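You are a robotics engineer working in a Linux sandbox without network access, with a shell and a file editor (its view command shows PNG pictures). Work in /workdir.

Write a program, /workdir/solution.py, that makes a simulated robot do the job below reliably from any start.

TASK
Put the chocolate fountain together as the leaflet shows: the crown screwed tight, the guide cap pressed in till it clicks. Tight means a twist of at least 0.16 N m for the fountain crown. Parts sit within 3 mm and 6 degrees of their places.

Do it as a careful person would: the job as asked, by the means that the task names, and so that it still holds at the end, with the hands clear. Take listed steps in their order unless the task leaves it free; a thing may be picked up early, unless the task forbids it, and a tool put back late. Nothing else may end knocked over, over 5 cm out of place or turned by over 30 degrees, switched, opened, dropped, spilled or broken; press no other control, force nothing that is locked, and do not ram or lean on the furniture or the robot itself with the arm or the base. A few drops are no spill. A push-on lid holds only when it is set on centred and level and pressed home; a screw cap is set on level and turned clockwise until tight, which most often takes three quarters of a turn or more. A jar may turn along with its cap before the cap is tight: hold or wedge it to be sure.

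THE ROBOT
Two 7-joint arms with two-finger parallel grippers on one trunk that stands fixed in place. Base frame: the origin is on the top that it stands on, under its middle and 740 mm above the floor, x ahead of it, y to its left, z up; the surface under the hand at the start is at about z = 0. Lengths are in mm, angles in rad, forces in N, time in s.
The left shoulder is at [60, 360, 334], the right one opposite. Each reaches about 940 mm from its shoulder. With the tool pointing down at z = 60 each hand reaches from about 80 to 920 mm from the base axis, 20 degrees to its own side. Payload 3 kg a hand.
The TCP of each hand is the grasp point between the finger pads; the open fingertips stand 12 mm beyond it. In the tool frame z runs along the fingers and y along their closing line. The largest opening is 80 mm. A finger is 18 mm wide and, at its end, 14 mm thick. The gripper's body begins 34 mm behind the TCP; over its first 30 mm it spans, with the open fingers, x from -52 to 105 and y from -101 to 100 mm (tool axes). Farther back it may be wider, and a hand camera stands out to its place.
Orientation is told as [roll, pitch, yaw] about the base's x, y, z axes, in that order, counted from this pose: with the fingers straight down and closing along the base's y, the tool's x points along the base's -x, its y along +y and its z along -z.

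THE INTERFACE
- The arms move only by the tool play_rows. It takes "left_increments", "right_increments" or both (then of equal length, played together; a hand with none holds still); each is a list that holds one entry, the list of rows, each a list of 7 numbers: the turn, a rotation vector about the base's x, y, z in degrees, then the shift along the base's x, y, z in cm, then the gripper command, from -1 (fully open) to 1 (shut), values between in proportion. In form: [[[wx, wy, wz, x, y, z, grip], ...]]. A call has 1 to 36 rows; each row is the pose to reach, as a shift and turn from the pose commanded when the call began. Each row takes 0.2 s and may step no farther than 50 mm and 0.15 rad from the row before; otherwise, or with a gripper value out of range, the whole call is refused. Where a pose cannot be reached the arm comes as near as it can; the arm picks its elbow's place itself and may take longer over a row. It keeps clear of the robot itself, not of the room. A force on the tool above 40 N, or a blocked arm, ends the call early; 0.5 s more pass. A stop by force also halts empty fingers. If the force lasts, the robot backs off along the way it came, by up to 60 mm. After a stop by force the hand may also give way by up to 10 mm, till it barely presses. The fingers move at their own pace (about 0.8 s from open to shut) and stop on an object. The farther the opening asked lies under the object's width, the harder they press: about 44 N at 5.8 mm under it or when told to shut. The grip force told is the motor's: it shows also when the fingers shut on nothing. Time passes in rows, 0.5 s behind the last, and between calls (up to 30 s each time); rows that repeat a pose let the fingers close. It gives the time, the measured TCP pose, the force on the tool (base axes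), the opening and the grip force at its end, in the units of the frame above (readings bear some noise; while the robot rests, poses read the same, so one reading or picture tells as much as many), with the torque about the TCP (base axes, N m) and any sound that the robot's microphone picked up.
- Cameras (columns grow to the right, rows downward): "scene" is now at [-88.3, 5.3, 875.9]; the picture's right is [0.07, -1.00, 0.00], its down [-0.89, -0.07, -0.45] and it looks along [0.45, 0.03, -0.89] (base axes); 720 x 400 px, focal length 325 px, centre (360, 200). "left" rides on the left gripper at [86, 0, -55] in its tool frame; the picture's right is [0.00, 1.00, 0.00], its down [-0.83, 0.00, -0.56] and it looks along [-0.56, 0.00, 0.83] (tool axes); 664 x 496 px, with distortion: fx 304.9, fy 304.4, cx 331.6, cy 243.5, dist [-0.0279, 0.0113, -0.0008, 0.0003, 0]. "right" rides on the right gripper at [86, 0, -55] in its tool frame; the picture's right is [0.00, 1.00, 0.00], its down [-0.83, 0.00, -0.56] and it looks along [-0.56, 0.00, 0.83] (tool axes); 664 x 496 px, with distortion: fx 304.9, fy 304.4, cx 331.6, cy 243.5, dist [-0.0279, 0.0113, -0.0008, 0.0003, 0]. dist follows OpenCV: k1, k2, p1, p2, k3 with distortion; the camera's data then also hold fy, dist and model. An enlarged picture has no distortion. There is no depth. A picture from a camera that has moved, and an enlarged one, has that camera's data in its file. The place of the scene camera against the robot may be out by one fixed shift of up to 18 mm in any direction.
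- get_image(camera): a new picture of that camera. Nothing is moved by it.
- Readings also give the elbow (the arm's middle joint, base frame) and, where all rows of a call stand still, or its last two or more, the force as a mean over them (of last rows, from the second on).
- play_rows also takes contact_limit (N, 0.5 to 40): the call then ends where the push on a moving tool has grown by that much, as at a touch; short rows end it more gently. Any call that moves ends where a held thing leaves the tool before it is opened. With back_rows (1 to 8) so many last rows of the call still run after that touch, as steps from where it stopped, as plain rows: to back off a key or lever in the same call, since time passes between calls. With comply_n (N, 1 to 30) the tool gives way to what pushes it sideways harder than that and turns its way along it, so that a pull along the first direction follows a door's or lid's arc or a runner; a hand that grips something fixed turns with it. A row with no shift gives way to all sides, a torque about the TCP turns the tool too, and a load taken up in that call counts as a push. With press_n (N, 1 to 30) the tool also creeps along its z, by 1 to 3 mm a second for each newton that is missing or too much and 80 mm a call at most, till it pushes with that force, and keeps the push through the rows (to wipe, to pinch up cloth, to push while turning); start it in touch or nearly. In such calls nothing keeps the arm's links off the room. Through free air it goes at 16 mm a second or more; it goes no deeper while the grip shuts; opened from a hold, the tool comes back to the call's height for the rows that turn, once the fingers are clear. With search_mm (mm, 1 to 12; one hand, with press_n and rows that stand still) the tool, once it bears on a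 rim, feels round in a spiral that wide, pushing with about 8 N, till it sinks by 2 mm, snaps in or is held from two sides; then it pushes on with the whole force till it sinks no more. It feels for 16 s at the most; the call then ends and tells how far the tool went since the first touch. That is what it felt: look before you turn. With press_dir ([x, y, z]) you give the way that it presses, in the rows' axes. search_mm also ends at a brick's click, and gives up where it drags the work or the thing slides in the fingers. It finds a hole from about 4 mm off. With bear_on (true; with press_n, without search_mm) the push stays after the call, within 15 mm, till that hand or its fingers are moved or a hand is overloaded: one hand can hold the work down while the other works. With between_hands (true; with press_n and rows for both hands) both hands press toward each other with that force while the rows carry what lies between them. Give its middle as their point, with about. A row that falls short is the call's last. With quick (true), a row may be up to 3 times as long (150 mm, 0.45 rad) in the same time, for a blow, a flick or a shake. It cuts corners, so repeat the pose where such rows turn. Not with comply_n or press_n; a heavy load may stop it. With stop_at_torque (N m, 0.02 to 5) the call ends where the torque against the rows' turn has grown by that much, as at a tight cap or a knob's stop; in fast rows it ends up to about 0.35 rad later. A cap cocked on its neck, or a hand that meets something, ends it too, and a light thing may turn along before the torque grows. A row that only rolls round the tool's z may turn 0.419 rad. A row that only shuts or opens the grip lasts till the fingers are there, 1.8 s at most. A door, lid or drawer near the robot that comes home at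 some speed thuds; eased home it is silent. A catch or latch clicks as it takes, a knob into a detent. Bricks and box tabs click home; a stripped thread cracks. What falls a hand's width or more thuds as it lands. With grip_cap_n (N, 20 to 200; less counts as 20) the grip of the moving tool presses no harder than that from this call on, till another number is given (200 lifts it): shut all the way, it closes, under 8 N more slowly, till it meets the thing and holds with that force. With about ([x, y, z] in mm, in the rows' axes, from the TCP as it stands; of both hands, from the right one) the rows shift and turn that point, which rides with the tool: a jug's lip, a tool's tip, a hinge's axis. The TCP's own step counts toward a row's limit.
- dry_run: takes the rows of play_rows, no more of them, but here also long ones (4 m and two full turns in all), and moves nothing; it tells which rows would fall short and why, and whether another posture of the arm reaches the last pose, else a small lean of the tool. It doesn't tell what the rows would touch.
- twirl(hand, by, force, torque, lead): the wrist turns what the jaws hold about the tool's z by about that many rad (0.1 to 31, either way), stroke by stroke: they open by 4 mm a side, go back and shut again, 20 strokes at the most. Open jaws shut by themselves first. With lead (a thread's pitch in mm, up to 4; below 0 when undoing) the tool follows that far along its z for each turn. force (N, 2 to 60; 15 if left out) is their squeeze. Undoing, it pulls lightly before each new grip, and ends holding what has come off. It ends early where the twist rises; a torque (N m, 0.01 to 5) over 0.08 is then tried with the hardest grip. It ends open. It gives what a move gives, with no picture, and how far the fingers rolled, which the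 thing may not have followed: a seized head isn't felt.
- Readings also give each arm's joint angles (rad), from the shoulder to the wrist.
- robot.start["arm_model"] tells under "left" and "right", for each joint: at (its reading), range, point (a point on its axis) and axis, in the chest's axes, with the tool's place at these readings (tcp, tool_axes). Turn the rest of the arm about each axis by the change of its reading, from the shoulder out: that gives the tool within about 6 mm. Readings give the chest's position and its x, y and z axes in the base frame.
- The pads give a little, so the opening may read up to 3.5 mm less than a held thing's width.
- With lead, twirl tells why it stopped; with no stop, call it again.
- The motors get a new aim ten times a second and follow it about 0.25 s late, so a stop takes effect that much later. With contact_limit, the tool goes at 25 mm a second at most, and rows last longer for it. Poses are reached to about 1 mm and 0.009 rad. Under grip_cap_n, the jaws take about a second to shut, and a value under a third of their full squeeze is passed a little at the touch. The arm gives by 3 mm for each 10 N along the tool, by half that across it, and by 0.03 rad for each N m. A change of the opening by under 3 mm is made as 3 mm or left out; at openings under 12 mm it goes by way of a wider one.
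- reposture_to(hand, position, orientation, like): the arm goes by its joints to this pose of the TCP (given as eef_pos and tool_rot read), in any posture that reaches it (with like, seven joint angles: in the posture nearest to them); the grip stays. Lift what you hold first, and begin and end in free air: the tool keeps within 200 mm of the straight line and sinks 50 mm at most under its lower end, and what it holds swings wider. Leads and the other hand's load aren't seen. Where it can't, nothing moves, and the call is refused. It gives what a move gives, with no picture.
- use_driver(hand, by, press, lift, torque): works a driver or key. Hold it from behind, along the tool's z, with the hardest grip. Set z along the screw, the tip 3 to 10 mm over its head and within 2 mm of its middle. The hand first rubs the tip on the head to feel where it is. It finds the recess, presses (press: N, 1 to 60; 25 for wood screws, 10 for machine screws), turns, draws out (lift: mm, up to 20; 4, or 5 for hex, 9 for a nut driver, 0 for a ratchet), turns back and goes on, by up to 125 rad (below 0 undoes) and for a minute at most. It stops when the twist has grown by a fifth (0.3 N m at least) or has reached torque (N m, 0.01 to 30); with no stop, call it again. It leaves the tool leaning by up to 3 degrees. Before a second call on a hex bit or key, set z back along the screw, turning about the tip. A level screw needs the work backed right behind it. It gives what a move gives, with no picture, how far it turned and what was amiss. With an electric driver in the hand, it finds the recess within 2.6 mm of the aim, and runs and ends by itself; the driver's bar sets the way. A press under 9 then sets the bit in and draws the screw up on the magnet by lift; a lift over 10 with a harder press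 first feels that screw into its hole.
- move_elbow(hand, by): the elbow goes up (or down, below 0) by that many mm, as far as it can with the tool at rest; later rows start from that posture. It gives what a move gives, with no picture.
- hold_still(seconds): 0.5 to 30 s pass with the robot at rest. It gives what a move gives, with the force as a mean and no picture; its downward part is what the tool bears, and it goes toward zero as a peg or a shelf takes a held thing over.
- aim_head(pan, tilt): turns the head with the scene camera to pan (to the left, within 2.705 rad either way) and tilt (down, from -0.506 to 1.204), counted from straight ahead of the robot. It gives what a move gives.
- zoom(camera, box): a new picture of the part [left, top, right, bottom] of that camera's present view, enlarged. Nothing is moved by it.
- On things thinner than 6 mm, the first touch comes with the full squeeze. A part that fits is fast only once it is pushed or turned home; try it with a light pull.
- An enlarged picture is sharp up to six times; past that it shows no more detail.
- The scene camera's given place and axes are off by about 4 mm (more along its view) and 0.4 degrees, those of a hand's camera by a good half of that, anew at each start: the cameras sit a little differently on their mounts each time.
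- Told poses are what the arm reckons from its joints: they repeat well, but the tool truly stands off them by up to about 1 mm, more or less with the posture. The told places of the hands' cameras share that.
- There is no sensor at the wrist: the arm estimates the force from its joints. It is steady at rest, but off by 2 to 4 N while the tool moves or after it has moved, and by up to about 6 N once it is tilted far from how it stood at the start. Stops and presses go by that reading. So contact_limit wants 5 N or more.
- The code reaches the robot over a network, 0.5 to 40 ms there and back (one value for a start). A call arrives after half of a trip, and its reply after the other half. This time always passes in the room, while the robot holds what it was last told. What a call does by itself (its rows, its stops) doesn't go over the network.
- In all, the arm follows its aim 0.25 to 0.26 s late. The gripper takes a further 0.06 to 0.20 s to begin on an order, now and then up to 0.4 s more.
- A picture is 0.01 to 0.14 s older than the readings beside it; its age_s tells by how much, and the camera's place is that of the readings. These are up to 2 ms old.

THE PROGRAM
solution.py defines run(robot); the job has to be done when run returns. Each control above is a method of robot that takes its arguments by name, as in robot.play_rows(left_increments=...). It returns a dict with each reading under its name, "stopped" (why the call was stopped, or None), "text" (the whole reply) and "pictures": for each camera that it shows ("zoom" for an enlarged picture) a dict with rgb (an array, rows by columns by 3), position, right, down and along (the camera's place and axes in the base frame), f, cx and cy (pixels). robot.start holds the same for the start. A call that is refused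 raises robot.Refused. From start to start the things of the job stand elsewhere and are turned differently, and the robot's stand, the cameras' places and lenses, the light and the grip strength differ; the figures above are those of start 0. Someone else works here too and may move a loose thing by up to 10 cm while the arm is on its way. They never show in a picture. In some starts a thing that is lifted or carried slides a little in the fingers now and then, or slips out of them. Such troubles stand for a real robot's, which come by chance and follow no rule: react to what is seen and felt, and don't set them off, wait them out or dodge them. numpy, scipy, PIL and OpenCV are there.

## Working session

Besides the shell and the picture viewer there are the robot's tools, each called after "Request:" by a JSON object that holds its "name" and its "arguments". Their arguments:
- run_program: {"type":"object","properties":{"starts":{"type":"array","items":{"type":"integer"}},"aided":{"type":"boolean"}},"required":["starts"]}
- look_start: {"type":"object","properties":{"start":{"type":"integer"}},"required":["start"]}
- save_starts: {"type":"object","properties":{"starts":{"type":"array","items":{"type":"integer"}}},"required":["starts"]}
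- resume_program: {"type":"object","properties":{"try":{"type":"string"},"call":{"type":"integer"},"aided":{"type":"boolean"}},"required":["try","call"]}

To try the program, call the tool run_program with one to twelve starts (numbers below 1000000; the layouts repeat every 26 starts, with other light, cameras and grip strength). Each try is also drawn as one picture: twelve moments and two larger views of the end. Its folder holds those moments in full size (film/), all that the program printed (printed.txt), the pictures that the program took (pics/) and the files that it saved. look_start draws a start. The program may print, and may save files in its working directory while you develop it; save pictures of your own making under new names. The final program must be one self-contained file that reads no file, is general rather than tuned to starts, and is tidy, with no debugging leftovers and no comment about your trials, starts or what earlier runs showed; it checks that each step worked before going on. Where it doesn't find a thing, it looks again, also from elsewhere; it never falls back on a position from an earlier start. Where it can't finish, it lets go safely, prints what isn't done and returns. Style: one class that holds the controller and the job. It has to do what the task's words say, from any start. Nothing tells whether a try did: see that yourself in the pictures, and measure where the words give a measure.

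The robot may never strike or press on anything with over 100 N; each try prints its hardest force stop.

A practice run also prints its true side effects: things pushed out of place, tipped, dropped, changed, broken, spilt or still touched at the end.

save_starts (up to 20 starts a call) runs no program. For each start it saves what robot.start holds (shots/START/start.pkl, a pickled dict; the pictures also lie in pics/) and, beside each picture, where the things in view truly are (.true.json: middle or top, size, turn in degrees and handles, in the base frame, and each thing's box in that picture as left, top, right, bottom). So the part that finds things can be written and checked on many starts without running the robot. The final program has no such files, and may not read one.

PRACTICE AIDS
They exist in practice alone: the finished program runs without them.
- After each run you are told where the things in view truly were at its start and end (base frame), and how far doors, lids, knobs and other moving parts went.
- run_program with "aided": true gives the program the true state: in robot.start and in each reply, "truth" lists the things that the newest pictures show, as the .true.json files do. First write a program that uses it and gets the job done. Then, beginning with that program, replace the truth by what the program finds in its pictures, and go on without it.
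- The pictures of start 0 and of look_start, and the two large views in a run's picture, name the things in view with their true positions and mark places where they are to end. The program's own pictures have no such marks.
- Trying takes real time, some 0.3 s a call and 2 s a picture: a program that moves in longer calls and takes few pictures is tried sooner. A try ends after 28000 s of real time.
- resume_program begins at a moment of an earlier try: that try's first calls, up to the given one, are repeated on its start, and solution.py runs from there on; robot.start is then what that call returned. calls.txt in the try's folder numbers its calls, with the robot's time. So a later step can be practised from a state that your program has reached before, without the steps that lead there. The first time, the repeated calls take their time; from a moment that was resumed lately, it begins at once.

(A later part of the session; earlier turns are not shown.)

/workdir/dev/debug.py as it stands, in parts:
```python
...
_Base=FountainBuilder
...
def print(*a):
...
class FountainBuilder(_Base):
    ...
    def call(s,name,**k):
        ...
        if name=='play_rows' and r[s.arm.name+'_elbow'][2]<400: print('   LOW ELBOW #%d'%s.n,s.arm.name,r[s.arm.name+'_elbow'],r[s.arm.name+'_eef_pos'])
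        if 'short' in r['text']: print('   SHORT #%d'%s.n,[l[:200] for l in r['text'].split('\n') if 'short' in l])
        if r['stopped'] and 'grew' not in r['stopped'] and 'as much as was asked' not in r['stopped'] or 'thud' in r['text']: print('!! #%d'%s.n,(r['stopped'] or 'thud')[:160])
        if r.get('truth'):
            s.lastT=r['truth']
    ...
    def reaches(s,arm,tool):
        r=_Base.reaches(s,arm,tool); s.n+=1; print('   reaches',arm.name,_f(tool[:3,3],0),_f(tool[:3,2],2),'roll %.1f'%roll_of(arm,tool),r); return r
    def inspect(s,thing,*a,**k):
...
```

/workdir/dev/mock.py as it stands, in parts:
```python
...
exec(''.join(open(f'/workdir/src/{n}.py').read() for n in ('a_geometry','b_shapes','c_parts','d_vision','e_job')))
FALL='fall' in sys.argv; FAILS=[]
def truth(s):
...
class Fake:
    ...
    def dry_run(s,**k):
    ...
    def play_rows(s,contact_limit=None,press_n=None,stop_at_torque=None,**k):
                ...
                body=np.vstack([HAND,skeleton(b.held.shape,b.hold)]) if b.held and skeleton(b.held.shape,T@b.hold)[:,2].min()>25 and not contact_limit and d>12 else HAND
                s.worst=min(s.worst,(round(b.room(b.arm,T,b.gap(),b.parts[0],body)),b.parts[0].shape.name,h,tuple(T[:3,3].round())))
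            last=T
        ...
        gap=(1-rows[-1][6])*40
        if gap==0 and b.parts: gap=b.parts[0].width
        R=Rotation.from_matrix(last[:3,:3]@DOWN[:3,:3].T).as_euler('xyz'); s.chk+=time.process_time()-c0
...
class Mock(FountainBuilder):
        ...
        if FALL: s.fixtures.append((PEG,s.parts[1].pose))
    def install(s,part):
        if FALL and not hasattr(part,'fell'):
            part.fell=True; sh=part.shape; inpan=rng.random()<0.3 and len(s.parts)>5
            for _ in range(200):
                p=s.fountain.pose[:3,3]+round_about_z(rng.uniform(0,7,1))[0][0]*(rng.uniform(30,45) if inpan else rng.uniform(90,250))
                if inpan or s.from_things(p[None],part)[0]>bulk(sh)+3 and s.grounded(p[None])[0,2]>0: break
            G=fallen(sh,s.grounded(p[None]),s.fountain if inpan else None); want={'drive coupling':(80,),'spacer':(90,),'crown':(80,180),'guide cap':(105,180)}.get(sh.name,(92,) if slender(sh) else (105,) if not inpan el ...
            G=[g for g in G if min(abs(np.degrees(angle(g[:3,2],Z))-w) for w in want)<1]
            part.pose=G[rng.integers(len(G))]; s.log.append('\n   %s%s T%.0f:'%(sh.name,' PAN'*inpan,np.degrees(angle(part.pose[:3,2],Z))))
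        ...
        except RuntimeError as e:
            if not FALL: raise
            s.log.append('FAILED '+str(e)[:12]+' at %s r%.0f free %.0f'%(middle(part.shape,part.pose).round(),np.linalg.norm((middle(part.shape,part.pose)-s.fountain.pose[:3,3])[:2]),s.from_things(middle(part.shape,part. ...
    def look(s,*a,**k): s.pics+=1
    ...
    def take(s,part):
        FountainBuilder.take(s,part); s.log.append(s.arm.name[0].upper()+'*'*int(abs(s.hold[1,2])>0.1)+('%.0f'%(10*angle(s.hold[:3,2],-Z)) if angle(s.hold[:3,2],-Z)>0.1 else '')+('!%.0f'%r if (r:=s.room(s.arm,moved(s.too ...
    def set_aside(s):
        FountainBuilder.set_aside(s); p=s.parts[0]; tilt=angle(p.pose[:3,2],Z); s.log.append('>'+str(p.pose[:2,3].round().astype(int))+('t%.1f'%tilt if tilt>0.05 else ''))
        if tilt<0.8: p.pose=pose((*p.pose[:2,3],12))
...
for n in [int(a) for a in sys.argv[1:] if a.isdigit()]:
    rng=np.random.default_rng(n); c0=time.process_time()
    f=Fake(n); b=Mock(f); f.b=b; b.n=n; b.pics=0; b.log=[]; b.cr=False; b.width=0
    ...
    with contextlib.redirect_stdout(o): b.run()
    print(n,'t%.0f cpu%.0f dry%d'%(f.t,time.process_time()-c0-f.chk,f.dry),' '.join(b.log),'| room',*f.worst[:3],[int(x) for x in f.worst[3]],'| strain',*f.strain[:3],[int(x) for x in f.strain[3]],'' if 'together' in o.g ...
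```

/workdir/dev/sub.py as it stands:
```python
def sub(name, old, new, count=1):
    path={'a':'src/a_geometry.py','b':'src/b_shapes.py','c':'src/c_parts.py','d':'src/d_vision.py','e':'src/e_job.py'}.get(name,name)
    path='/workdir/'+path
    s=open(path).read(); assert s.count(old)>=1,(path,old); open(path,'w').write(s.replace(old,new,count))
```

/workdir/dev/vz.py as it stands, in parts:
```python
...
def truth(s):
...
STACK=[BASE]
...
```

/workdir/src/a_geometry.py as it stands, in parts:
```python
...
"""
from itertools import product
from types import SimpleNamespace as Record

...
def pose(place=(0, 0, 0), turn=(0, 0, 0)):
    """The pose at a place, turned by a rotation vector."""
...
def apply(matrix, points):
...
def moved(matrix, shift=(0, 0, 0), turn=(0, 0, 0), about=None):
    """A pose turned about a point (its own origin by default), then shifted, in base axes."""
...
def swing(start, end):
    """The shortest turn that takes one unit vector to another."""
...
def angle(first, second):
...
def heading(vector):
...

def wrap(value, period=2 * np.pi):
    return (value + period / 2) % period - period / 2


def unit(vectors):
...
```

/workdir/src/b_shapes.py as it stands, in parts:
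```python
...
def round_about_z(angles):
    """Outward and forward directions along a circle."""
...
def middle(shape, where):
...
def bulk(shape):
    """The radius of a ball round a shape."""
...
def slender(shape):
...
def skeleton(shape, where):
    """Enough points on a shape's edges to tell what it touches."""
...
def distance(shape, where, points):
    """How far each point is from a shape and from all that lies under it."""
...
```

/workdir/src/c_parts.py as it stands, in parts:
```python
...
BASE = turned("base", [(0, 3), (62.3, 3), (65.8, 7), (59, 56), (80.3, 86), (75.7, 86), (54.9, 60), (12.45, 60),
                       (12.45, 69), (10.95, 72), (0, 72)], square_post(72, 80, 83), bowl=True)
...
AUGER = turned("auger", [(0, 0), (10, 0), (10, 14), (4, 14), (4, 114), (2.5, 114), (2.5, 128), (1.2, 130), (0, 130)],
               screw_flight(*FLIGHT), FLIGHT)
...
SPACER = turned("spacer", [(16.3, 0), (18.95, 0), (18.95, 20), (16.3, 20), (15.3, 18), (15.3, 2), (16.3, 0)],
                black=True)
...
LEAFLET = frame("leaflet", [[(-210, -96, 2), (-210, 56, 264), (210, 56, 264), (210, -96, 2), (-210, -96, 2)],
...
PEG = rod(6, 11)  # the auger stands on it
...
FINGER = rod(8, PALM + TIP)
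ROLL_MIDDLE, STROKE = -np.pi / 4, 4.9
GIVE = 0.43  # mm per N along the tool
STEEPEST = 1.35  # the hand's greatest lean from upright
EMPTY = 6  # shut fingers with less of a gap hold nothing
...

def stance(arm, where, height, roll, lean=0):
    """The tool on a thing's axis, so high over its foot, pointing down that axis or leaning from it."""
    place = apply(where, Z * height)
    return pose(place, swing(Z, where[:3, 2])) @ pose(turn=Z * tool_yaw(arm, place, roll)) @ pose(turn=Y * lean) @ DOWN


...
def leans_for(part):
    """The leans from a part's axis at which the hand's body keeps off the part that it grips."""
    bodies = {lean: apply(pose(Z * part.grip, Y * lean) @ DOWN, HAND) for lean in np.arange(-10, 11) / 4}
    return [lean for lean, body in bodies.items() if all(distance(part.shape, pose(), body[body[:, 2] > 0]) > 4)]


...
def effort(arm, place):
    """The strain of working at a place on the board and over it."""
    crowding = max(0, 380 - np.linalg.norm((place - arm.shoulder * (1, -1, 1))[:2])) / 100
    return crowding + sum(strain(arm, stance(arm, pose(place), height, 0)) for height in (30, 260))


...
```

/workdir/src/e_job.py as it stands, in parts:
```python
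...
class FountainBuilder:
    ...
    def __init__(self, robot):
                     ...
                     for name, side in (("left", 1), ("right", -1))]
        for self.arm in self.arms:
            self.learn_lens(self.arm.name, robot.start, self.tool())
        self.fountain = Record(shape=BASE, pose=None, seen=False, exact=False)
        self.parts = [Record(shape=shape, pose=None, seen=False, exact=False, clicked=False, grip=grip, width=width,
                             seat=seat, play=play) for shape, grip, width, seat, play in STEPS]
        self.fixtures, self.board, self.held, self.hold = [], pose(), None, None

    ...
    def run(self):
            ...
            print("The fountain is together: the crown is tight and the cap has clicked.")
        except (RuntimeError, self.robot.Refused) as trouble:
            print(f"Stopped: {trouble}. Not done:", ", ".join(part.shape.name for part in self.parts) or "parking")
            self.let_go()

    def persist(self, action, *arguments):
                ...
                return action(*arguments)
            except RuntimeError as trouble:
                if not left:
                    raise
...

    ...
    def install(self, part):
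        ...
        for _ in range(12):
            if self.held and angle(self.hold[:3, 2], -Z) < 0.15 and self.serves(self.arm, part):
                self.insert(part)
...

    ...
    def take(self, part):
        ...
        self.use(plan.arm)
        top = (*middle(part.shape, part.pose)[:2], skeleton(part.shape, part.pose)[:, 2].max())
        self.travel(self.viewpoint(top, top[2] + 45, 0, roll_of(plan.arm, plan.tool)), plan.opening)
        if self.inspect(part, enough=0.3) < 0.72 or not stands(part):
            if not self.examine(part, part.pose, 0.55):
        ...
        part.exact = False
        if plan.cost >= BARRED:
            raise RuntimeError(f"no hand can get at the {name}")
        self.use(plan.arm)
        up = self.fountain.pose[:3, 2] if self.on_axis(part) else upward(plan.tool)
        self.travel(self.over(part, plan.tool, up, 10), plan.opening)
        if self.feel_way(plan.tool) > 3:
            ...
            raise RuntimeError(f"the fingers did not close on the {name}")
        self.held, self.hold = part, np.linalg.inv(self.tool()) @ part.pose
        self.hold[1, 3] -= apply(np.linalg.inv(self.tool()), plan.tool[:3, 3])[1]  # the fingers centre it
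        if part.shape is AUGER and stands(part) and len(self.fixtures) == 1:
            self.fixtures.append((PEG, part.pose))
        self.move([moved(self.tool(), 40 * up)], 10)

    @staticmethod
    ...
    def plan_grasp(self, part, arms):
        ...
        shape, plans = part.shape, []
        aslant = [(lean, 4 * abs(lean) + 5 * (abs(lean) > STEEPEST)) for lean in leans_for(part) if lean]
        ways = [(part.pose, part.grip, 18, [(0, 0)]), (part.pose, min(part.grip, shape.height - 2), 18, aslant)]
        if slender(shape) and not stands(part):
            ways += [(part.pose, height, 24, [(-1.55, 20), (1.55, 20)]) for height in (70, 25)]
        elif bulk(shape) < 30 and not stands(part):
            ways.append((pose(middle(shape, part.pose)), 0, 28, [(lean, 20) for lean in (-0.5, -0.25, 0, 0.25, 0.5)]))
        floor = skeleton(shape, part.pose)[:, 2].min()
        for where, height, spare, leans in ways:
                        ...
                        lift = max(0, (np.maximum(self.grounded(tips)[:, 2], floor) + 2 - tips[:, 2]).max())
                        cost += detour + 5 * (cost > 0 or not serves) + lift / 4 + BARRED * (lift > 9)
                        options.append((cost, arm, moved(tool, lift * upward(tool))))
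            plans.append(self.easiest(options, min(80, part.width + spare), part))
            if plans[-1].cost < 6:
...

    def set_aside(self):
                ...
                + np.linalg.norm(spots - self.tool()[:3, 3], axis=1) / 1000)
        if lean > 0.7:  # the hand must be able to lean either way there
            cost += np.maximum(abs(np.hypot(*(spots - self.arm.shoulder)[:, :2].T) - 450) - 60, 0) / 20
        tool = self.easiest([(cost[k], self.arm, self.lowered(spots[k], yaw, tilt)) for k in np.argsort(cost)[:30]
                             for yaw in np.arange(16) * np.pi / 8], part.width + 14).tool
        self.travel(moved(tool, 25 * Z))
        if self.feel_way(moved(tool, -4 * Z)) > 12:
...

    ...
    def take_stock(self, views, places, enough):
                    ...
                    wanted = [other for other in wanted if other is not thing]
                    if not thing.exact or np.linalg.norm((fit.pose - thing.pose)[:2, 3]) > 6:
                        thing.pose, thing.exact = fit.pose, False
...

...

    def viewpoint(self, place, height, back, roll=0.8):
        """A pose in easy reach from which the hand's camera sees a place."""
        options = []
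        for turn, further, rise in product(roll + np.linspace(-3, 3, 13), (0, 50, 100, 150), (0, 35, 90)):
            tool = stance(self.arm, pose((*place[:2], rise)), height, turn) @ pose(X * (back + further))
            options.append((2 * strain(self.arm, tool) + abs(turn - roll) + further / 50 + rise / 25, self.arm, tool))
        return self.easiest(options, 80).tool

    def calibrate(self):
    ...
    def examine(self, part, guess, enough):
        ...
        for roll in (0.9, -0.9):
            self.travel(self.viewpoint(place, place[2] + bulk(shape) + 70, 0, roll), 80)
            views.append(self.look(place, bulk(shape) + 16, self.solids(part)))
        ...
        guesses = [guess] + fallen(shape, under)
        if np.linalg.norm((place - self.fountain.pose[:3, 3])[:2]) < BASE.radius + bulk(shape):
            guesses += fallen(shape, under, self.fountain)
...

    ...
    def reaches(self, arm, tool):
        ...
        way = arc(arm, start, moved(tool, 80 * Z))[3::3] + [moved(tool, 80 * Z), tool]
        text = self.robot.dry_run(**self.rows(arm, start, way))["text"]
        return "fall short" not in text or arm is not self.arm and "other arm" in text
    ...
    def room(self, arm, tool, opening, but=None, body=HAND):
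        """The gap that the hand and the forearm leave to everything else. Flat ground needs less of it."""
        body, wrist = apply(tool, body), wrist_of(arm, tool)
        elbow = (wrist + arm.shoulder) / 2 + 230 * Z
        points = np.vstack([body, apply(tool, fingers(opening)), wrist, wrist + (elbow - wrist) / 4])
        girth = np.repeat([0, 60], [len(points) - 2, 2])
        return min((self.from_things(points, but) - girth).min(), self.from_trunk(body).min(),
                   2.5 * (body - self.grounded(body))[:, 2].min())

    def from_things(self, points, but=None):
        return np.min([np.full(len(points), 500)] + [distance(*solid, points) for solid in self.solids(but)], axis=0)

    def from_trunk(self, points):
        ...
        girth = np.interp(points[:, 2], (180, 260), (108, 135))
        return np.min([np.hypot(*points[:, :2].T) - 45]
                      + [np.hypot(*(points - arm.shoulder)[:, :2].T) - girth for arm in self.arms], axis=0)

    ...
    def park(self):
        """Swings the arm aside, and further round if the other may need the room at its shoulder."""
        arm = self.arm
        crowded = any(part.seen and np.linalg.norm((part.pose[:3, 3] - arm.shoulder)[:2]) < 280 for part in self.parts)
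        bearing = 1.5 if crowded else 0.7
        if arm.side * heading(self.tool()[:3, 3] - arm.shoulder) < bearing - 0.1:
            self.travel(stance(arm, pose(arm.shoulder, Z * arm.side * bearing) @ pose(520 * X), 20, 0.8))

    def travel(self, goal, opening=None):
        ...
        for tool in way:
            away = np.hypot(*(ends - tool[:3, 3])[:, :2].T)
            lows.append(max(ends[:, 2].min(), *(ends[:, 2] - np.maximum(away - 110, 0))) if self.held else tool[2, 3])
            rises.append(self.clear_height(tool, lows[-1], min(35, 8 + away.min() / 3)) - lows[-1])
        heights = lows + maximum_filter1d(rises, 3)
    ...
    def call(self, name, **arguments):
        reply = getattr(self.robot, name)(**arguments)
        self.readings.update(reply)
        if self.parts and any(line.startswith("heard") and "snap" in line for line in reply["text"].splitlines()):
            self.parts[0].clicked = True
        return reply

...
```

View /workdir/runs/032_start67/film.png

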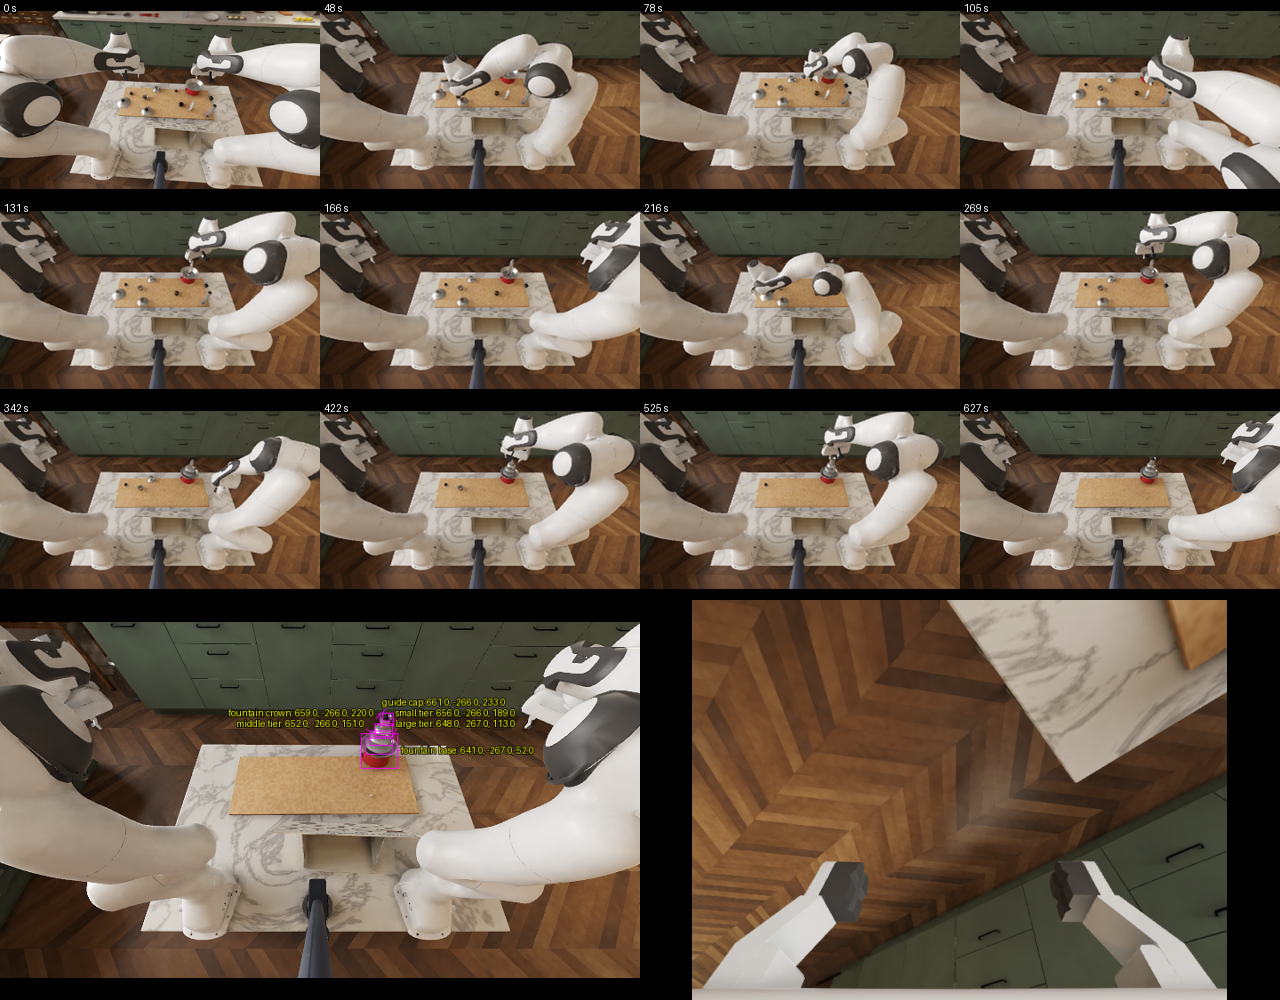

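```bash
cd /workdir; cp -r src tmp/src_v4; python3 - <<'E'
exec(open('dev/sub.py').read())
# A: posture
sub('e','''        for self.arm in self.arms:
            if self.arm is not arm:
                self.park()
        self.arm = arm
''','''        for self.arm in self.arms:
            if self.arm is not arm or self.twisted():
                self.park()
        self.arm = arm
''')
sub('e','''        arm = self.arm
        crowded = any(part.seen and np.linalg.norm((part.pose[:3, 3] - arm.shoulder)[:2]) < 280 for part in self.parts)
        bearing = 1.5 if crowded else 0.7
        if arm.side * heading(self.tool()[:3, 3] - arm.shoulder) < bearing - 0.1:
            self.travel(stance(arm, pose(arm.shoulder, Z * arm.side * bearing) @ pose(520 * X), 20, 0.8))
''','''        arm, twisted = self.arm, self.twisted()
        crowded = any(part.seen and np.linalg.norm((part.pose[:3, 3] - arm.shoulder)[:2]) < 280 for part in self.parts)
        bearing = 1.5 if crowded else 0.7
        if twisted or arm.side * heading(self.tool()[:3, 3] - arm.shoulder) < bearing - 0.1:
            self.travel(stance(arm, pose(arm.shoulder, Z * arm.side * bearing) @ pose(520 * X), 20, 0.8))
        if twisted:
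            with suppress(RuntimeError):
                self.call("reposture_to", hand=arm.name, position=list(self.readings[arm.name + "_eef_pos"]),
                          orientation=list(self.readings[arm.name + "_tool_rot"]), like=[-bearing, *EASY_JOINTS])

    def twisted(self):
        """Whether the upper arm has wound round so far that the elbow will swing sideways and down."""
        return abs(self.readings[self.arm.name + "_joint angles"][2]) > 1.25
''')
sub('c','ROLL_MIDDLE, STROKE = -np.pi / 4, 4.9\n','ROLL_MIDDLE, STROKE = -np.pi / 4, 4.9\nEASY_JOINTS = (0.0, 0.0, 2.1, 0.0, 1.1, 0.0)  # from the second on\n')
sub('a','from itertools import product\n','from contextlib import suppress\nfrom itertools import product\n')
sub('e','''        reply = getattr(self.robot, name)(**arguments)
''','''        try:
            reply = getattr(self.robot, name)(**arguments)
        except self.robot.Refused as refusal:
            raise RuntimeError(f"{name} was refused ({refusal})") from refusal
''')
sub('e','''        except (RuntimeError, self.robot.Refused) as trouble:
            print(f"Stopped''','''        except Exception as trouble:
            print(f"Stopped''')
sub('e','''            except (RuntimeError, self.robot.Refused) as trouble:
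                print(f"While''','''            except RuntimeError as trouble:
                print(f"While''')
sub('e','self.robot.dry_run(**self.rows(arm, start, way))["text"]','self.call("dry_run", **self.rows(arm, start, way))["text"]')
sub('e','''        body, wrist = apply(tool, body), wrist_of(arm, tool)
        elbow = (wrist + arm.shoulder) / 2 + 230 * Z
        points = np.vstack([body, apply(tool, fingers(opening)), wrist, wrist + (elbow - wrist) / 4])
        girth = np.repeat([0, 60], [len(points) - 2, 2])
        return min((self.from_things(points, but) - girth).min(), self.from_trunk(body).min(),
                   2.5 * (body - self.grounded(body))[:, 2].min())
''','''        body, wrist = apply(tool, body), wrist_of(arm, tool)
        forearm = (arm.shoulder - wrist) / 2 + 230 * Z
        hinge = 55 * unit(np.cross(forearm, tool[:3, 2]))
        balls = [wrist + share * forearm + side * hinge for share in (0, 0.3) for side in (-1, 1)]
        points = np.vstack([body, apply(tool, fingers(opening)), balls])
        girth = np.repeat([0, 58], [len(points) - len(balls), len(balls)])
        return min((self.from_things(points, but) - girth).min(), self.from_trunk(body).min(),
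                   2.5 * (body - self.grounded(body))[:, 2].min())
''')
# B: sight lines
sub('e','''    def viewpoint(self, place, height, back, roll=0.8):
        """A pose in easy reach from which the hand's camera sees a place."""
        options = []
        for turn, further, rise in product(roll + np.linspace(-3, 3, 13), (0, 50, 100, 150), (0, 35, 90)):
            tool = stance(self.arm, pose((*place[:2], rise)), height, turn) @ pose(X * (back + further))
            options.append((2 * strain(self.arm, tool) + abs(turn - roll) + further / 50 + rise / 25, self.arm, tool))
        return self.easiest(options, 80).tool
''','''    def viewpoint(self, place, height, back, roll=0.8, part=None):
        """A pose in easy reach from which the hand's camera sees a place, and the part that is there."""
        options = []
        for turn, further, rise in product(roll + np.linspace(-3, 3, 13), (0, 50, 100, 150), (0, 35, 90)):
            tool = stance(self.arm, pose((*place[:2], rise)), height, turn) @ pose(X * (back + further))
            cost = 2 * strain(self.arm, tool) + abs(turn - roll) + further / 50 + rise / 25
            options.append((cost + (12 * self.screened(tool, place, part) if part else 0), self.arm, tool))
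        return self.easiest(options, 80).tool

    def screened(self, tool, place, part):
        """The share of a part at a place that other things hide from the hand's camera."""
        marks = place + part.shape.radius * round_about_z(np.arange(5) * 0.4 * np.pi)[0]
        sight = np.linspace(marks, (tool @ self.lens[self.arm.name].mount)[:3, 3], 12)[1:]
        return np.mean((self.from_things(sight.reshape(-1, 3), part).reshape(-1, 5) < 2).any(0))
''')
sub('e','''        top = (*middle(part.shape, part.pose)[:2], skeleton(part.shape, part.pose)[:, 2].max())
        self.travel(self.viewpoint(top, top[2] + 45, 0, roll_of(plan.arm, plan.tool)), plan.opening)
''','''        place, top = middle(part.shape, part.pose), skeleton(part.shape, part.pose)[:, 2].max()
        self.travel(self.viewpoint(place, top + 45, 0, roll_of(plan.arm, plan.tool), part), plan.opening)
''')
sub('e','self.viewpoint(place, place[2] + bulk(shape) + 70, 0, roll), 80)','self.viewpoint(place, place[2] + bulk(shape) + 70, 0, roll, part), 80)')
# D: carry low
sub('e','max(ends[:, 2].min(), *(ends[:, 2] - np.maximum(away - 110, 0))) if self.held else tool[2, 3])','max(ends[:, 2].min(), *(ends[:, 2] - 4 * np.maximum(away - 90, 0))) if self.held else tool[2, 3])')
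E
awk 'length>120{print FILENAME": "FNR}' src/*; cat tmp/why.py
```

```text
src/e_job.py: 154
src/e_job.py: 656
import sys
src=open('/workdir/dev/mock.py').read()
src=src.replace("    def look(s,*a,**k)","""    def plan_grasp(s,part,arms):
        s.rec=[]; p=FountainBuilder.plan_grasp(s,part,arms)
        if p.cost>=BARRED and len(arms)==2 and part.exact:
            print('WHY',part.shape.name,middle(part.shape,part.pose).round(),'axis',part.pose[:3,2].round(2),'base',s.fountain.pose[:2,3].round(),file=sys.stderr)
            for opts,op in s.rec:
                L=[]
                for c,arm,t in opts:
                    if c<BARRED and strain(arm,t)<2.4:
                        body=apply(t,HAND); fing=apply(t,fingers(op))
                        L.append((round(s.room(arm,t,op,part),1),arm.name[0],'tilt %.2f'%angle(t[:3,2],-Z),'floor %.0f'%(body[:,2].min()-12),[(sh.name[:6],round(distance(sh,w,body).min()),round(distance(sh,w,fing).min())) for sh,w in s.solids(part) if min(distance(sh,w,body).min(),distance(sh,w,fing).min())<5]))
                print('  ',len(opts),len(L),sorted(L,key=lambda x:-x[0])[:2],file=sys.stderr)
        return p
    def easiest(s,o,op,but=None):
        getattr(s,'rec',[]).append((o,op)); return FountainBuilder.easiest(s,o,op,but)
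    def look(s,*a,**k)""")
exec(src)
```

```bash
cd /workdir; python3 - <<'E'
exec(open('dev/sub.py').read())
sub('e','''            if self.held and angle(self.hold[:3, 2], -Z) < 0.15 and self.serves(self.arm, part):''','''            if self.held is part and angle(self.hold[:3, 2], -Z) < 0.15 and self.serves(self.arm, part):''')
sub('e','''        if plan.cost >= BARRED:
            raise RuntimeError(f"no hand can get at the {name}")
        self.use(plan.arm)
''','''        if plan.cost >= BARRED:
            return self.take(self.in_the_way(part))
        part.misses.append(plan.tool)
        self.use(plan.arm)
''')
sub('e','''        self.held, self.hold = part, np.linalg.inv(self.tool()) @ part.pose
        self.hold[1, 3] -= apply(np.linalg.inv(self.tool()), plan.tool[:3, 3])[1]  # the fingers centre it
        if part.shape is AUGER and stands(part) and len(self.fixtures) == 1:
            self.fixtures.append((PEG, part.pose))
        self.move([moved(self.tool(), 40 * up)], 10)
''','''        self.held, self.hold, part.misses = part, np.linalg.inv(self.tool()) @ part.pose, []
        self.hold[1, 3] -= apply(np.linalg.inv(self.tool()), plan.tool[:3, 3])[1]  # the fingers centre it
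        if part.shape is SPACER and self.hold[2, 2] > 0:  # it is the same either way up
            self.hold = self.hold @ pose(Z * SPACER.height, X * np.pi)
        if part.shape is AUGER and stands(part) and len(self.fixtures) == 1:
            self.fixtures.append((PEG, part.pose))
        return self.move([moved(self.tool(), 40 * up)], 10)

    def in_the_way(self, part):
        """The neighbour that has to be moved before a hand can get at the next part."""
        for other in self.parts[1:] if part is self.parts[0] else []:
            if other.seen and apart(other.pose[:3, 3], part.pose[:3, 3]) < 280:
                where, other.pose = other.pose, None
                freed, other.pose = self.plan_grasp(part, self.arms).cost < BARRED, where
                if freed:
                    return other
        raise RuntimeError(f"no hand can get at the {part.shape.name}")
''')
sub('e','''                        cost += detour + 5 * (cost > 0 or not serves) + lift / 4 + BARRED * (lift > 9)
''','''                        cost += detour + 5 * (cost > 0 or not serves) + lift / 4 + BARRED * (lift > 9)
                        cost += 4 * sum((abs(tool - miss) < (0.4, 0.4, 0.4, 15)).all() for miss in part.misses)
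''')
sub('e','''        self.parts = [Record(shape=shape, pose=None, seen=False, exact=False, clicked=False, grip=grip, width=width,
                             seat=seat, play=play) for shape, grip, width, seat, play in STEPS]''','''        self.parts = [Record(shape=shape, pose=None, seen=False, exact=False, clicked=False, misses=[], grip=grip,
                             width=width, seat=seat, play=play) for shape, grip, width, seat, play in STEPS]''')
sub('e','''        if lean > 0.7:  # the hand must be able to lean either way there
            cost += np.maximum(abs(np.hypot(*(spots - self.arm.shoulder)[:, :2].T) - 450) - 60, 0) / 20
''','''        if lean > 0.7:  # the hand must be able to lean either way there
            cost += np.maximum(abs(apart(spots, self.arm.shoulder) - 450) - 60, 0) / 20
        if part is not self.parts[0]:
            cost += np.maximum(280 - apart(spots, self.parts[0].pose[:3, 3]), 0) / 10
''')
sub('a','''def wrap(value''','''def apart(places, place):
    """Distance as seen from above."""
    return np.linalg.norm(np.subtract(places, place)[..., :2], axis=-1)


def wrap(value''')
sub('e','''        crowded = any(part.seen and np.linalg.norm((part.pose[:3, 3] - arm.shoulder)[:2]) < 280 for part in self.parts)''','''        crowded = any(part.seen and apart(part.pose[:3, 3], arm.shoulder) < 280 for part in self.parts)''')
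sub('e','''np.linalg.norm((fit.pose - thing.pose)[:2, 3]) > 6''','''apart(fit.pose[:3, 3], thing.pose[:3, 3]) > 6''')
sub('e','''np.linalg.norm((place - self.fountain.pose[:3, 3])[:2]) < BASE''','''apart(place, self.fountain.pose[:3, 3]) < BASE''')
sub('e','''[np.hypot(*(points - arm.shoulder)[:, :2].T) - girth for''','''[apart(points, arm.shoulder) - girth for''')
sub('e','''        return np.min([np.hypot(*points[:, :2].T) - 45]
                      + [apart(points, arm.shoulder) - girth for arm in self.arms], axis=0)''','''        return np.min([apart(points, 0) - 45] + [apart(points, arm.shoulder) - girth for arm in self.arms], axis=0)''')
sub('e','''            away = np.hypot(*(ends - tool[:3, 3])[:, :2].T)
            lows.append(max(ends[:, 2].min(), *(ends[:, 2] - 4 * np.maximum(away - 90, 0))) if self.held else tool[2, 3])
''','''            away = apart(ends, tool[:3, 3])
            ramps = ends[:, 2] - 4 * np.maximum(away - 90, 0)
            lows.append(max(ends[:, 2].min(), *ramps) if self.held else tool[2, 3])
''')
sub('c','''np.linalg.norm((place - arm.shoulder * (1, -1, 1))[:2])''','''apart(place, arm.shoulder * (1, -1, 1))''')
sub('dev/debug.py',"if 'short' in r['text']: print(","if 'short' in r['text'] and name!='dry_run': print(")
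sub('dev/debug.py',"r=_Base.reaches(s,arm,tool); s.n+=1;","r=_Base.reaches(s,arm,tool);")
sub('dev/debug.py',"        if r.get('truth'):","        if name=='reposture_to': print('   REPOSTURE #%d'%s.n,s.arm.name,r[s.arm.name+'_joint angles'])\n        if r.get('truth'):")
sub('dev/debug.py',"if r['stopped'] and 'grew'","if r.get('stopped') and 'grew'")
sub('dev/debug.py',"    def set_aside(s):","    def in_the_way(s,part):\n        r=_Base.in_the_way(s,part); print('!! in the way of',part.shape.name,':',r.shape.name); return r\n    def set_aside(s):")
sub('dev/mock.py',"FountainBuilder.set_aside(s); p=s.parts[0];","p=s.held; FountainBuilder.set_aside(s);")
sub('dev/mock.py',"if gap==0 and b.parts: gap=b.parts[0].width","if gap==0 and b.parts: gap=(b.held or getattr(b,'target',b.parts[0])).width")
sub('dev/mock.py',"FountainBuilder.take(s,part); s.log.append(","s.target=part; FountainBuilder.take(s,part); s.log.append('WAY'*(part is not s.parts[0])+")
sub('dev/mock.py',"b.room(b.arm,T,b.gap(),b.parts[0],body)","b.room(b.arm,T,b.gap(),getattr(b,'target',b.parts[0]),body)")
sub('dev/mock.py',"    def install(s,part):\n","""    def install(s,part):
        if MOVE and not hasattr(part,'fell') and part.shape is not AUGER:
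            part.fell=True; sh=part.shape
            for _ in range(500):
                p=part.pose[:3,3]+round_about_z(rng.uniform(0,7,1))[0][0]*rng.uniform(50,100)
                ring=s.grounded(p+sh.radius*round_about_z(np.arange(8)*0.785)[0])[:,2]
                if s.from_things(p[None]*(1,1,0),part)[0]>sh.radius+8 and ring.min()==ring.max() and s.from_trunk(p[None])[0]>sh.radius+20: part.pose=pose(s.grounded(p[None])[0]); break
""")
sub('dev/mock.py',"FALL='fall' in sys.argv;","FALL='fall' in sys.argv; MOVE='move' in sys.argv;")
sub('dev/mock.py',"            if not FALL: raise\n","            if not (FALL or MOVE): raise\n            s.log.append(part.shape.name)\n")
sub('dev/mock.py',"rng=np.random.default_rng(n);","rng=np.random.default_rng(n); N=n; n%=26;")
sub('dev/mock.py',"    print(n,'t%.0f","    print(N,'t%.0f")
E
awk 'length>120{print FILENAME": "FNR}' src/*; sed -n 150,156p src/e_job.py; export OMP_NUM_THREADS=1; (time python3 dev/mock.py 0 1 2 3 4 5 6 7 8 9 10 11 12 > tmp/m1.txt 2>&1) 2>&1 | grep real &  python3 dev/mock.py 13 14 15 16 17 18 19 20 21 22 23 24 25 > tmp/m2.txt 2>&1; wait; cat tmp/m1.txt tmp/m2.txt
```

```text
src/e_job.py: 168
                    tool = stance(arm, where, height, roll, lean)
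                    if tool[2, 2] < -0.5:
                        tips = apply(tool, fingers(part.width + spare))
                        lift = max(0, (np.maximum(self.grounded(tips)[:, 2], floor) + 2 - tips[:, 2]).max())
                        cost += detour + 5 * (cost > 0 or not serves) + lift / 4 + BARRED * (lift > 9)
                        cost += 4 * sum((abs(tool - miss) < (0.4, 0.4, 0.4, 15)).all() for miss in part.misses)
                        options.append((cost, arm, moved(tool, lift * upward(tool))))
real	2m5.132s
0 t366 cpu4 dry2 R R R R R R R L R R | room 13 middle tier right [392, -38, 275] | strain 1.3 crown right [441, -29, 263] 
1 t376 cpu4 dry0 R R R L R L R R R L | room 13 middle tier left [486, -46, 275] | strain 1.5 riser tube right [386, -368, 149] 
2 t393 cpu6 dry4 R R L L R L R5 >[ 493 -327] R R L L | room 13 middle tier left [408, 8, 275] | strain 1.3 crown left [448, -23, 263] 
3 t368 cpu5 dry5 R5 >[ 601 -320]t0.1 R R R R R R R R R L | room 13 middle tier right [440, -23, 275] | strain 1.3 crown right [475, -59, 263] 
4 t358 cpu4 dry0 R R R L R R L L L L | room 13 middle tier right [453, -2, 275] | strain 1.3 crown left [495, -30, 263] 
5 t360 cpu4 dry0 R R R L L L R!13 L L L | room 13 middle tier left [539, -47, 275] | strain 1.3 crown left [501, -14, 263] 
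6 t224 cpu54 dry16 R5 >[ 624 -189]t0.1 R L!7 L L | room 7 auger left [441, -228, 113] | strain 0.2 drive coupling right [628, -80, 121] Trying again: no hand can get at the spacer.
Trying again: no hand can get at the spacer.
Trying again: no hand can get at the spacer.
Trying again: no hand can get at the spacer.
Trying again: no hand can get at the spacer.
Trying again: no hand can get at the spacer.
Trying again: no hand can get 
7 t361 cpu4 dry0 R R R L R R R L L L | room 13 middle tier right [457, 2, 275] | strain 1.3 crown left [499, -25, 263] 
8 t357 cpu4 dry0 R R R L R R R R L L | room 13 middle tier right [437, -15, 275] | strain 1.3 crown left [474, -49, 263] 
9 t374 cpu4 dry2 R R R L R L R L L L | room 13 middle tier left [480, -21, 275] | strain 1.3 crown left [437, -47, 263] 
10 t360 cpu5 dry0 R R R L R R R R R L | room 13 middle tier right [503, -7, 275] | strain 1.5 riser tube right [378, -429, 156] 
11 t360 cpu5 dry0 L L R R R R R L L L | room 13 middle tier right [404, -61, 275] | strain 1.3 crown left [431, -103, 263] 
12 t395 cpu5 dry3 R5 >[ 614 -306]t0.1 R R R L R L R R L L | room 10 middle tier left [458, 118, 133] | strain 1.5 spacer right [379, -390, 71] 
13 t357 cpu4 dry0 R R R L R R R R L L | room 13 middle tier right [440, -72, 275] | strain 1.3 crown left [466, -115, 263] 
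14 t392 cpu12 dry19 L7 >[ 311 -153] L L L!10 L L L L5!10 >[576 261] L L L L | room 3 riser tube left [74, -170, 177] | strain 1.3 crown left [400, -18, 263] 
15 t406 cpu7 dry2 R R R L >[425 281] R R R R R R L >[505 225] R | room 13 middle tier right [655, -217, 272] | strain 1.3 riser tube right [389, -368, 159] 
16 t357 cpu4 dry0 R R R L L L R L L L | room 12 drive coupling right [595, 1, 119] | strain 1.3 crown left [493, 38, 263] 
17 t393 cpu7 dry9 R5 >[ 610 -177]t0.1 R R R R R3 >[ 532 -215] R L R R L L | room 13 middle tier left [525, 19, 275] | strain 1.6 riser tube right [384, -342, 140] 
18 t369 cpu4 dry0 L L R L R!7 R R R R L | room 7 spacer right [480, -219, 31] | strain 1.3 crown right [457, -81, 263] 
19 t378 cpu5 dry0 R R R >[ 585 -154] L L R R R R L!13 L | room 13 crown left [575, 256, 36] | strain 2.1 spacer right [363, -356, 71] 
20 t381 cpu7 dry18 R7 >[ 437 -311] R R R L R R R L L L | room 10 drive coupling right [608, -60, 114] | strain 1.3 crown left [495, -30, 263] 
21 t354 cpu4 dry0 R R R R R R L L R R | room 13 middle tier right [404, 32, 275] | strain 1.5 spacer left [521, -273, 31] 
22 t364 cpu4 dry0 R R R L L L R L!12 L L | room 12 small tier left [480, 25, 44] | strain 1.3 crown left [440, -112, 263] 
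23 t362 cpu4 dry2 R R R L R R R R L L | room 13 middle tier right [483, -70, 275] | strain 1.3 crown left [441, -97, 263] 
24 t327 cpu5 dry0 R R R R R R R R R R | room 13 middle tier right [435, -43, 275] | strain 1.5 riser tube right [382, -408, 156] 
25 t358 cpu5 dry0 R R R R R L R R L L | room 13 middle tier left [534, -53, 275] | strain 1.3 crown left [495, -84, 263] 
```

```bash
cd /workdir; export OMP_NUM_THREADS=1; timeout 200 python3 tmp/why.py 6 2>&1 | head -8 | cut -c1-600; sed -n 166,169p src/e_job.py
```

```text
WHY spacer [384. -28.  22.] axis [0. 0. 1.] base [504. -29.]
   82 74 [(np.float64(0.6), 'l', 'tilt 0.00', 'floor 53', [('founta', 1, 15)]), (np.float64(0.5), 'r', 'tilt 0.00', 'floor 53', [('founta', 1, 21)])]
   656 592 [(np.float64(1.0), 'l', 'tilt 0.25', 'floor 37', [('founta', 1, 8)]), (np.float64(0.6), 'r', 'tilt 0.25', 'floor 37', [('leafle', 2, 58), ('founta', 1, 12)])]
WHY spacer [384. -28.  22.] axis [0. 0. 1.] base [504. -29.]
   82 74 [(np.float64(0.6), 'l', 'tilt 0.00', 'floor 53', [('founta', 1, 15)]), (np.float64(0.5), 'r', 'tilt 0.00', 'floor 53', [('founta', 1, 21)])]
   656 592 [(np.float64(1.0), 'l', 'tilt 0.25', 'floor 37', [('founta', 1, 8)]), (np.float64(0.6), 'r', 'tilt 0.25', 'floor 37', [('leafle', 2, 58), ('founta', 1, 12)])]
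WHY spacer [384. -28.  22.] axis [0. 0. 1.] base [504. -29.]
   82 74 [(np.float64(0.6), 'l', 'tilt 0.00', 'floor 53', [('founta', 1, 15)]), (np.float64(0.5), 'r', 'tilt 0.00', 'floor 53', [('founta', 1, 21)])]
        lean = angle(self.hold[:3, 2], -Z)
        tilt = next((tilt for tilt in ((0, np.pi / 2) if slender(shape) else np.arange(0, lean, 0.1))
                     if abs(lean - tilt) < STEEPEST and apply(self.lowered(0 * Z, 0, tilt), HAND)[:, 2].min() > 8), lean)
        size = bulk(shape) if tilt else shape.radius
```

```bash
cd /workdir; python3 - <<'E'
exec(open('dev/sub.py').read())
sub('e','''        aslant = [(lean, 4 * abs(lean) + 5 * (abs(lean) > STEEPEST)) for lean in leans_for(part) if lean]
        ways = [(part.pose, part.grip, 18, [(0, 0)]), (part.pose, min(part.grip, shape.height - 2), 18, aslant)]
        if slender(shape) and not stands(part):
            ways += [(part.pose, height, 24, [(-1.55, 20), (1.55, 20)]) for height in (70, 25)]
        elif bulk(shape) < 30 and not stands(part):
            ways.append((pose(middle(shape, part.pose)), 0, 28, [(lean, 20) for lean in (-0.5, -0.25, 0, 0.25, 0.5)]))
''','''        aslant = [(lean, 5 + 4 * abs(lean) + 5 * (abs(lean) > STEEPEST)) for lean in leans_for(part)]
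        ways = [(part.pose, part.grip, 18, [(0, 0), (-0.12, 2), (0.12, 2)]),
                (part.pose, min(part.grip, shape.height - 2), 18, aslant)]
        if slender(shape) and not stands(part):
            ways += [(part.pose, height, 24, [(-1.55, 25), (1.55, 25)]) for height in (70, 25)]
        elif bulk(shape) < 30 and not stands(part):
            ways.append((pose(middle(shape, part.pose)), 0, 28, [(lean, 25) for lean in np.arange(-2, 3) / 4]))
''')
sub('e','''                    tool = stance(arm, where, height, roll, lean)
''','''                    tool = stance(arm, where, height, roll, lean, 5 * np.sign(lean) * stands(part))
''')
sub('e','cost += detour + 5 * (cost > 0 or not serves) + lift / 4','cost += detour + 5 * (cost < 5 and not serves) + lift / 4')
sub('e','angle(self.hold[:3, 2], -Z) < 0.15 and','angle(self.hold[:3, 2], -Z) < 0.18 and')
sub('c','''def stance(arm, where, height, roll, lean=0):
    """The tool on a thing's axis, so high over its foot, pointing down that axis or leaning from it."""
    place = apply(where, Z * height)
    return pose(place, swing(Z, where[:3, 2])) @ pose(turn=Z * tool_yaw(arm, place, roll)) @ pose(turn=Y * lean) @ DOWN
''','''def stance(arm, where, height, roll, lean=0, aside=0):
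    """The tool on or beside a thing's axis, so high over its foot, pointing down that axis or leaning from it."""
    place = apply(where, Z * height)
    return (pose(place, swing(Z, where[:3, 2])) @ pose(turn=Z * tool_yaw(arm, place, roll))
            @ pose(X * aside, Y * lean) @ DOWN)
''')
sub('c','''    bodies = {lean: apply(pose(Z * part.grip, Y * lean) @ DOWN, HAND) for lean in np.arange(-10, 11) / 4}
''','''    leans = np.outer((-1, 1), (0.37, *np.arange(1, 11) / 4)).ravel()
    bodies = {lean: apply(pose(Z * part.grip, Y * lean) @ DOWN, HAND) for lean in leans}
''')
sub('e','''        tilt = next((tilt for tilt in ((0, np.pi / 2) if slender(shape) else np.arange(0, lean, 0.1))
                     if abs(lean - tilt) < STEEPEST and apply(self.lowered(0 * Z, 0, tilt), HAND)[:, 2].min() > 8), lean)
''','''        tilts = (0, np.pi / 2) if slender(shape) else np.arange(0, lean, 0.1)
        tilt = next((tilt for tilt in tilts if abs(lean - tilt) < STEEPEST
                     and apply(self.lowered(0 * Z, 0, tilt), HAND)[:, 2].min() > 8), lean)
''')
E
awk 'length>120{print FILENAME": "FNR}' src/*; export OMP_NUM_THREADS=1; python3 dev/mock.py 2 3 5 6 12 14 > tmp/m1.txt 2>&1 &  python3 dev/mock.py 17 18 19 20 22 9 > tmp/m2.txt 2>&1; wait; cat tmp/m1.txt tmp/m2.txt
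```

```text
2 t375 cpu5 dry0 R R L L R L R1!12 R L L | room 12 spacer right [453, -161, 31] | strain 1.3 crown left [448, -23, 263] 
3 t369 cpu7 dry9 R4 >[ 582 -297] R R R R R R R R R L | room 13 middle tier right [440, -23, 275] | strain 1.3 crown right [475, -59, 263] 
5 t360 cpu5 dry0 R R R L L L R!13 L L L | room 13 middle tier left [539, -47, 275] | strain 1.3 crown left [501, -14, 263] 
6 t230 cpu63 dry18 R5 >[ 624 -189]t0.1 R R1!13 R L | room 13 auger right [437, -226, 113] | strain 0.2 large tier left [580, 110, 301] Trying again: no hand can get at the spacer.
Trying again: no hand can get at the spacer.
Trying again: no hand can get at the spacer.
Trying again: no hand can get at the spacer.
Trying again: no hand can get at the spacer.
Trying again: no hand can get at the spacer.
Trying again: no hand can get 
12 t377 cpu5 dry0 R1!13 R R L R L R R L L | room 10 middle tier left [458, 118, 133] | strain 1.5 spacer right [379, -390, 71] 
14 t389 cpu8 dry26 R5 >[ 375 -216]t0.1 R L L1 L L L L5 >[576 261] L L L L | room 13 middle tier left [363, 15, 275] | strain 2.3 drive coupling right [362, -237, 159] 
17 t376 cpu7 dry17 R5 >[ 610 -177]t0.1 R R R R R1 L R R L L | room 13 middle tier left [525, 19, 275] | strain 1.6 riser tube right [384, -342, 140] 
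18 t369 cpu5 dry0 L L R L R1!13 R R R R L | room 12 spacer right [478, -223, 39] | strain 1.3 crown right [457, -81, 263] 
19 t379 cpu5 dry0 R R R >[ 585 -154] L L R R R R L1 L | room 13 middle tier right [594, 157, 275] | strain 2.1 spacer right [363, -356, 71] 
20 t377 cpu7 dry17 R5 >[ 393 -334]t0.1 R R R L R R R L L L | room 13 middle tier right [453, -2, 275] | strain 1.5 drive coupling right [382, -360, 172] 
22 t365 cpu4 dry0 R R R L L L R L1 L L | room 13 middle tier left [484, -89, 275] | strain 1.3 crown left [440, -112, 263] 
9 t374 cpu4 dry2 R R R L R L R L L L | room 13 middle tier left [480, -21, 275] | strain 1.3 crown left [437, -47, 263] 
```

```bash
cd /workdir; export OMP_NUM_THREADS=1; cat > tmp/l6.py <<'E'
exec(open('/workdir/dev/vz.py').read()+open('/workdir/src/e_job.py').read())
import pickle
T=truth(6); 
for t in T: print(t['name'],t['centre'],t['yaw'],t['size'])
L=[t for t in T if 'leaflet' in t['name']][0]; LP=pose((*L['centre'][:2],0),Z*np.radians(L['yaw']))
F=(STACK[6],pose((504,-29,12))); P=pose((384,-28,12))
out=[]
for side in (1,-1):
    arm=Record(side=side,shoulder=np.array([60,360*side,334.]))
    for lean in (0,.12,.25,.37,.5,.75,1):
      best=[]
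      for sg in (-1,1):
        for roll in np.linspace(-3.1,3.1,41):
            tool=stance(arm,P,19,roll,sg*lean,5*sg*(lean>0)); body=np.vstack([apply(tool,HAND),apply(tool,fingers(56))])
            wrist=wrist_of(arm,tool); forearm=(arm.shoulder-wrist)/2+230*Z; hinge=55*unit(np.cross(forearm,tool[:3,2]))
            balls=np.array([wrist+sh*forearm+sd*hinge for sh in (0,0.3) for sd in (-1,1)])
            r=[distance(*F,body).min(),distance(LEAFLET,LP,body).min(),distance(*F,balls).min()-58,distance(LEAFLET,LP,balls).min()-58]
            best.append((round(min(r),1),round(roll,1),sg*lean,np.round(r),round(strain(arm,tool),1)))
      print(side,sorted(best,key=lambda b:-b[0])[:2])
E
python3 tmp/l6.py | sed 's/np.float64//g; s/array//g'
```

```text
fountain base [504.0, -29.0, 55.0] 89.0 [161.0, 161.0, 86.0]
drive coupling [621.0, -73.0, 25.0] -68.0 [22.0, 22.0, 26.0]
white auger [441.0, -228.0, 77.0] 89.0 [22.0, 22.0, 130.0]
riser tube [498.0, -214.0, 86.0] -97.0 [50.0, 50.0, 148.0]
large tier [453.0, 329.0, 30.0] 13.0 [116.0, 116.0, 35.0]
black spacer [384.0, -28.0, 22.0] -80.0 [38.0, 38.0, 20.0]
middle tier [441.0, 137.0, 30.0] 89.0 [94.0, 94.0, 35.0]
black spacer [592.0, -380.0, 22.0] 70.0 [38.0, 38.0, 20.0]
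small tier [646.0, 188.0, 30.0] -89.0 [72.0, 72.0, 35.0]
fountain crown [557.0, 173.0, 25.0] -28.0 [50.0, 50.0, 26.0]
guide cap [559.0, 316.0, 27.0] 89.0 [30.0, 30.0, 29.0]
fountain board [514.0, -29.0, 12.0] 89.0 [780.0, 300.0, 23.0]
fountain leaflet [194.0, -25.0, 133.0] 83.0 [420.0, 193.0, 265.0]
1 [((0.6), (2.2), 0, ([ 1., 29., 97., 43.]), 0.8), ((0.6), (2.2), 0, ([ 1., 29., 97., 43.]), 0.8)]
1 [((0.4), (2.3), -0.12, ([ 0., 21., 95., 20.]), 1.1), ((0.3), (1.1), -0.12, ([  0.,   8., 115.,  13.]), 0.1)]
1 [((0.3), (-0.8), 0.25, ([ 0., 15., 95.,  1.]), 0.0), ((0.2), (0.5), -0.25, ([  0.,   9., 127.,  18.]), 0.0)]
1 [((0.1), (-2.0), -0.37, ([  0.,  61.,  26., 115.]), 0.6), ((0.1), (2.6), -0.37, ([ 0.,  5., 89.,  3.]), 1.7)]
1 [((0.1), (-2.8), -0.5, ([ 0., 26., 31., 76.]), 2.2), ((0.1), (-2.5), -0.5, ([  0.,  40.,   8., 104.]), 1.3)]
1 [((0.1), (-2.6), -0.75, ([  0.,  36.,  13., 104.]), 1.7), ((0.0), (-3.1), -0.75, ([ 0.,  7., 75., 40.]), 3.3)]
1 [((0.1), (-2.8), -1, ([ 0., 20., 63., 82.]), 2.2), ((0.1), (-0.5), -1, ([ 0., 23., 71., 48.]), 0.0)]
-1 [((0.5), (2.0), 0, ([  1.,  19., 101.,  47.]), 0.6), ((0.5), (2.0), 0, ([  1.,  19., 101.,  47.]), 0.6)]
-1 [((0.3), (1.9), -0.12, ([  0.,   3., 107.,  16.]), 0.4), ((0.3), (2.0), -0.12, ([  0.,   4., 104.,  18.]), 0.6)]
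-1 [((1.3), (2.3), -0.25, ([ 1.,  6., 97.,  3.]), 1.1), ((0.3), (0.8), -0.25, ([  0.,  12., 127.,   6.]), 0.0)]
-1 [((0.7), (-2.5), 0.37, ([  1.,   6., 149.,  11.]), 1.4), ((0.2), (-2.6), 0.37, ([  0.,   4., 136.,  33.]), 1.7)]
-1 [((0.0), (-3.1), -0.5, ([ 0.,  5., 55., 39.]), 3.3), ((0.0), (-2.9), -0.5, ([ 0., 11., 42., 56.]), 2.7)]
-1 [((0.0), (-3.1), -0.75, ([ 0.,  0., 70., 26.]), 3.3), ((0.0), (-2.9), -0.75, ([ 0.,  6., 51., 50.]), 2.7)]
-1 [((0.0), (-2.9), -1, ([ 0.,  1., 76., 35.]), 2.7), ((0.0), (-2.8), -1, ([ 0.,  9., 55., 67.]), 2.2)]
```

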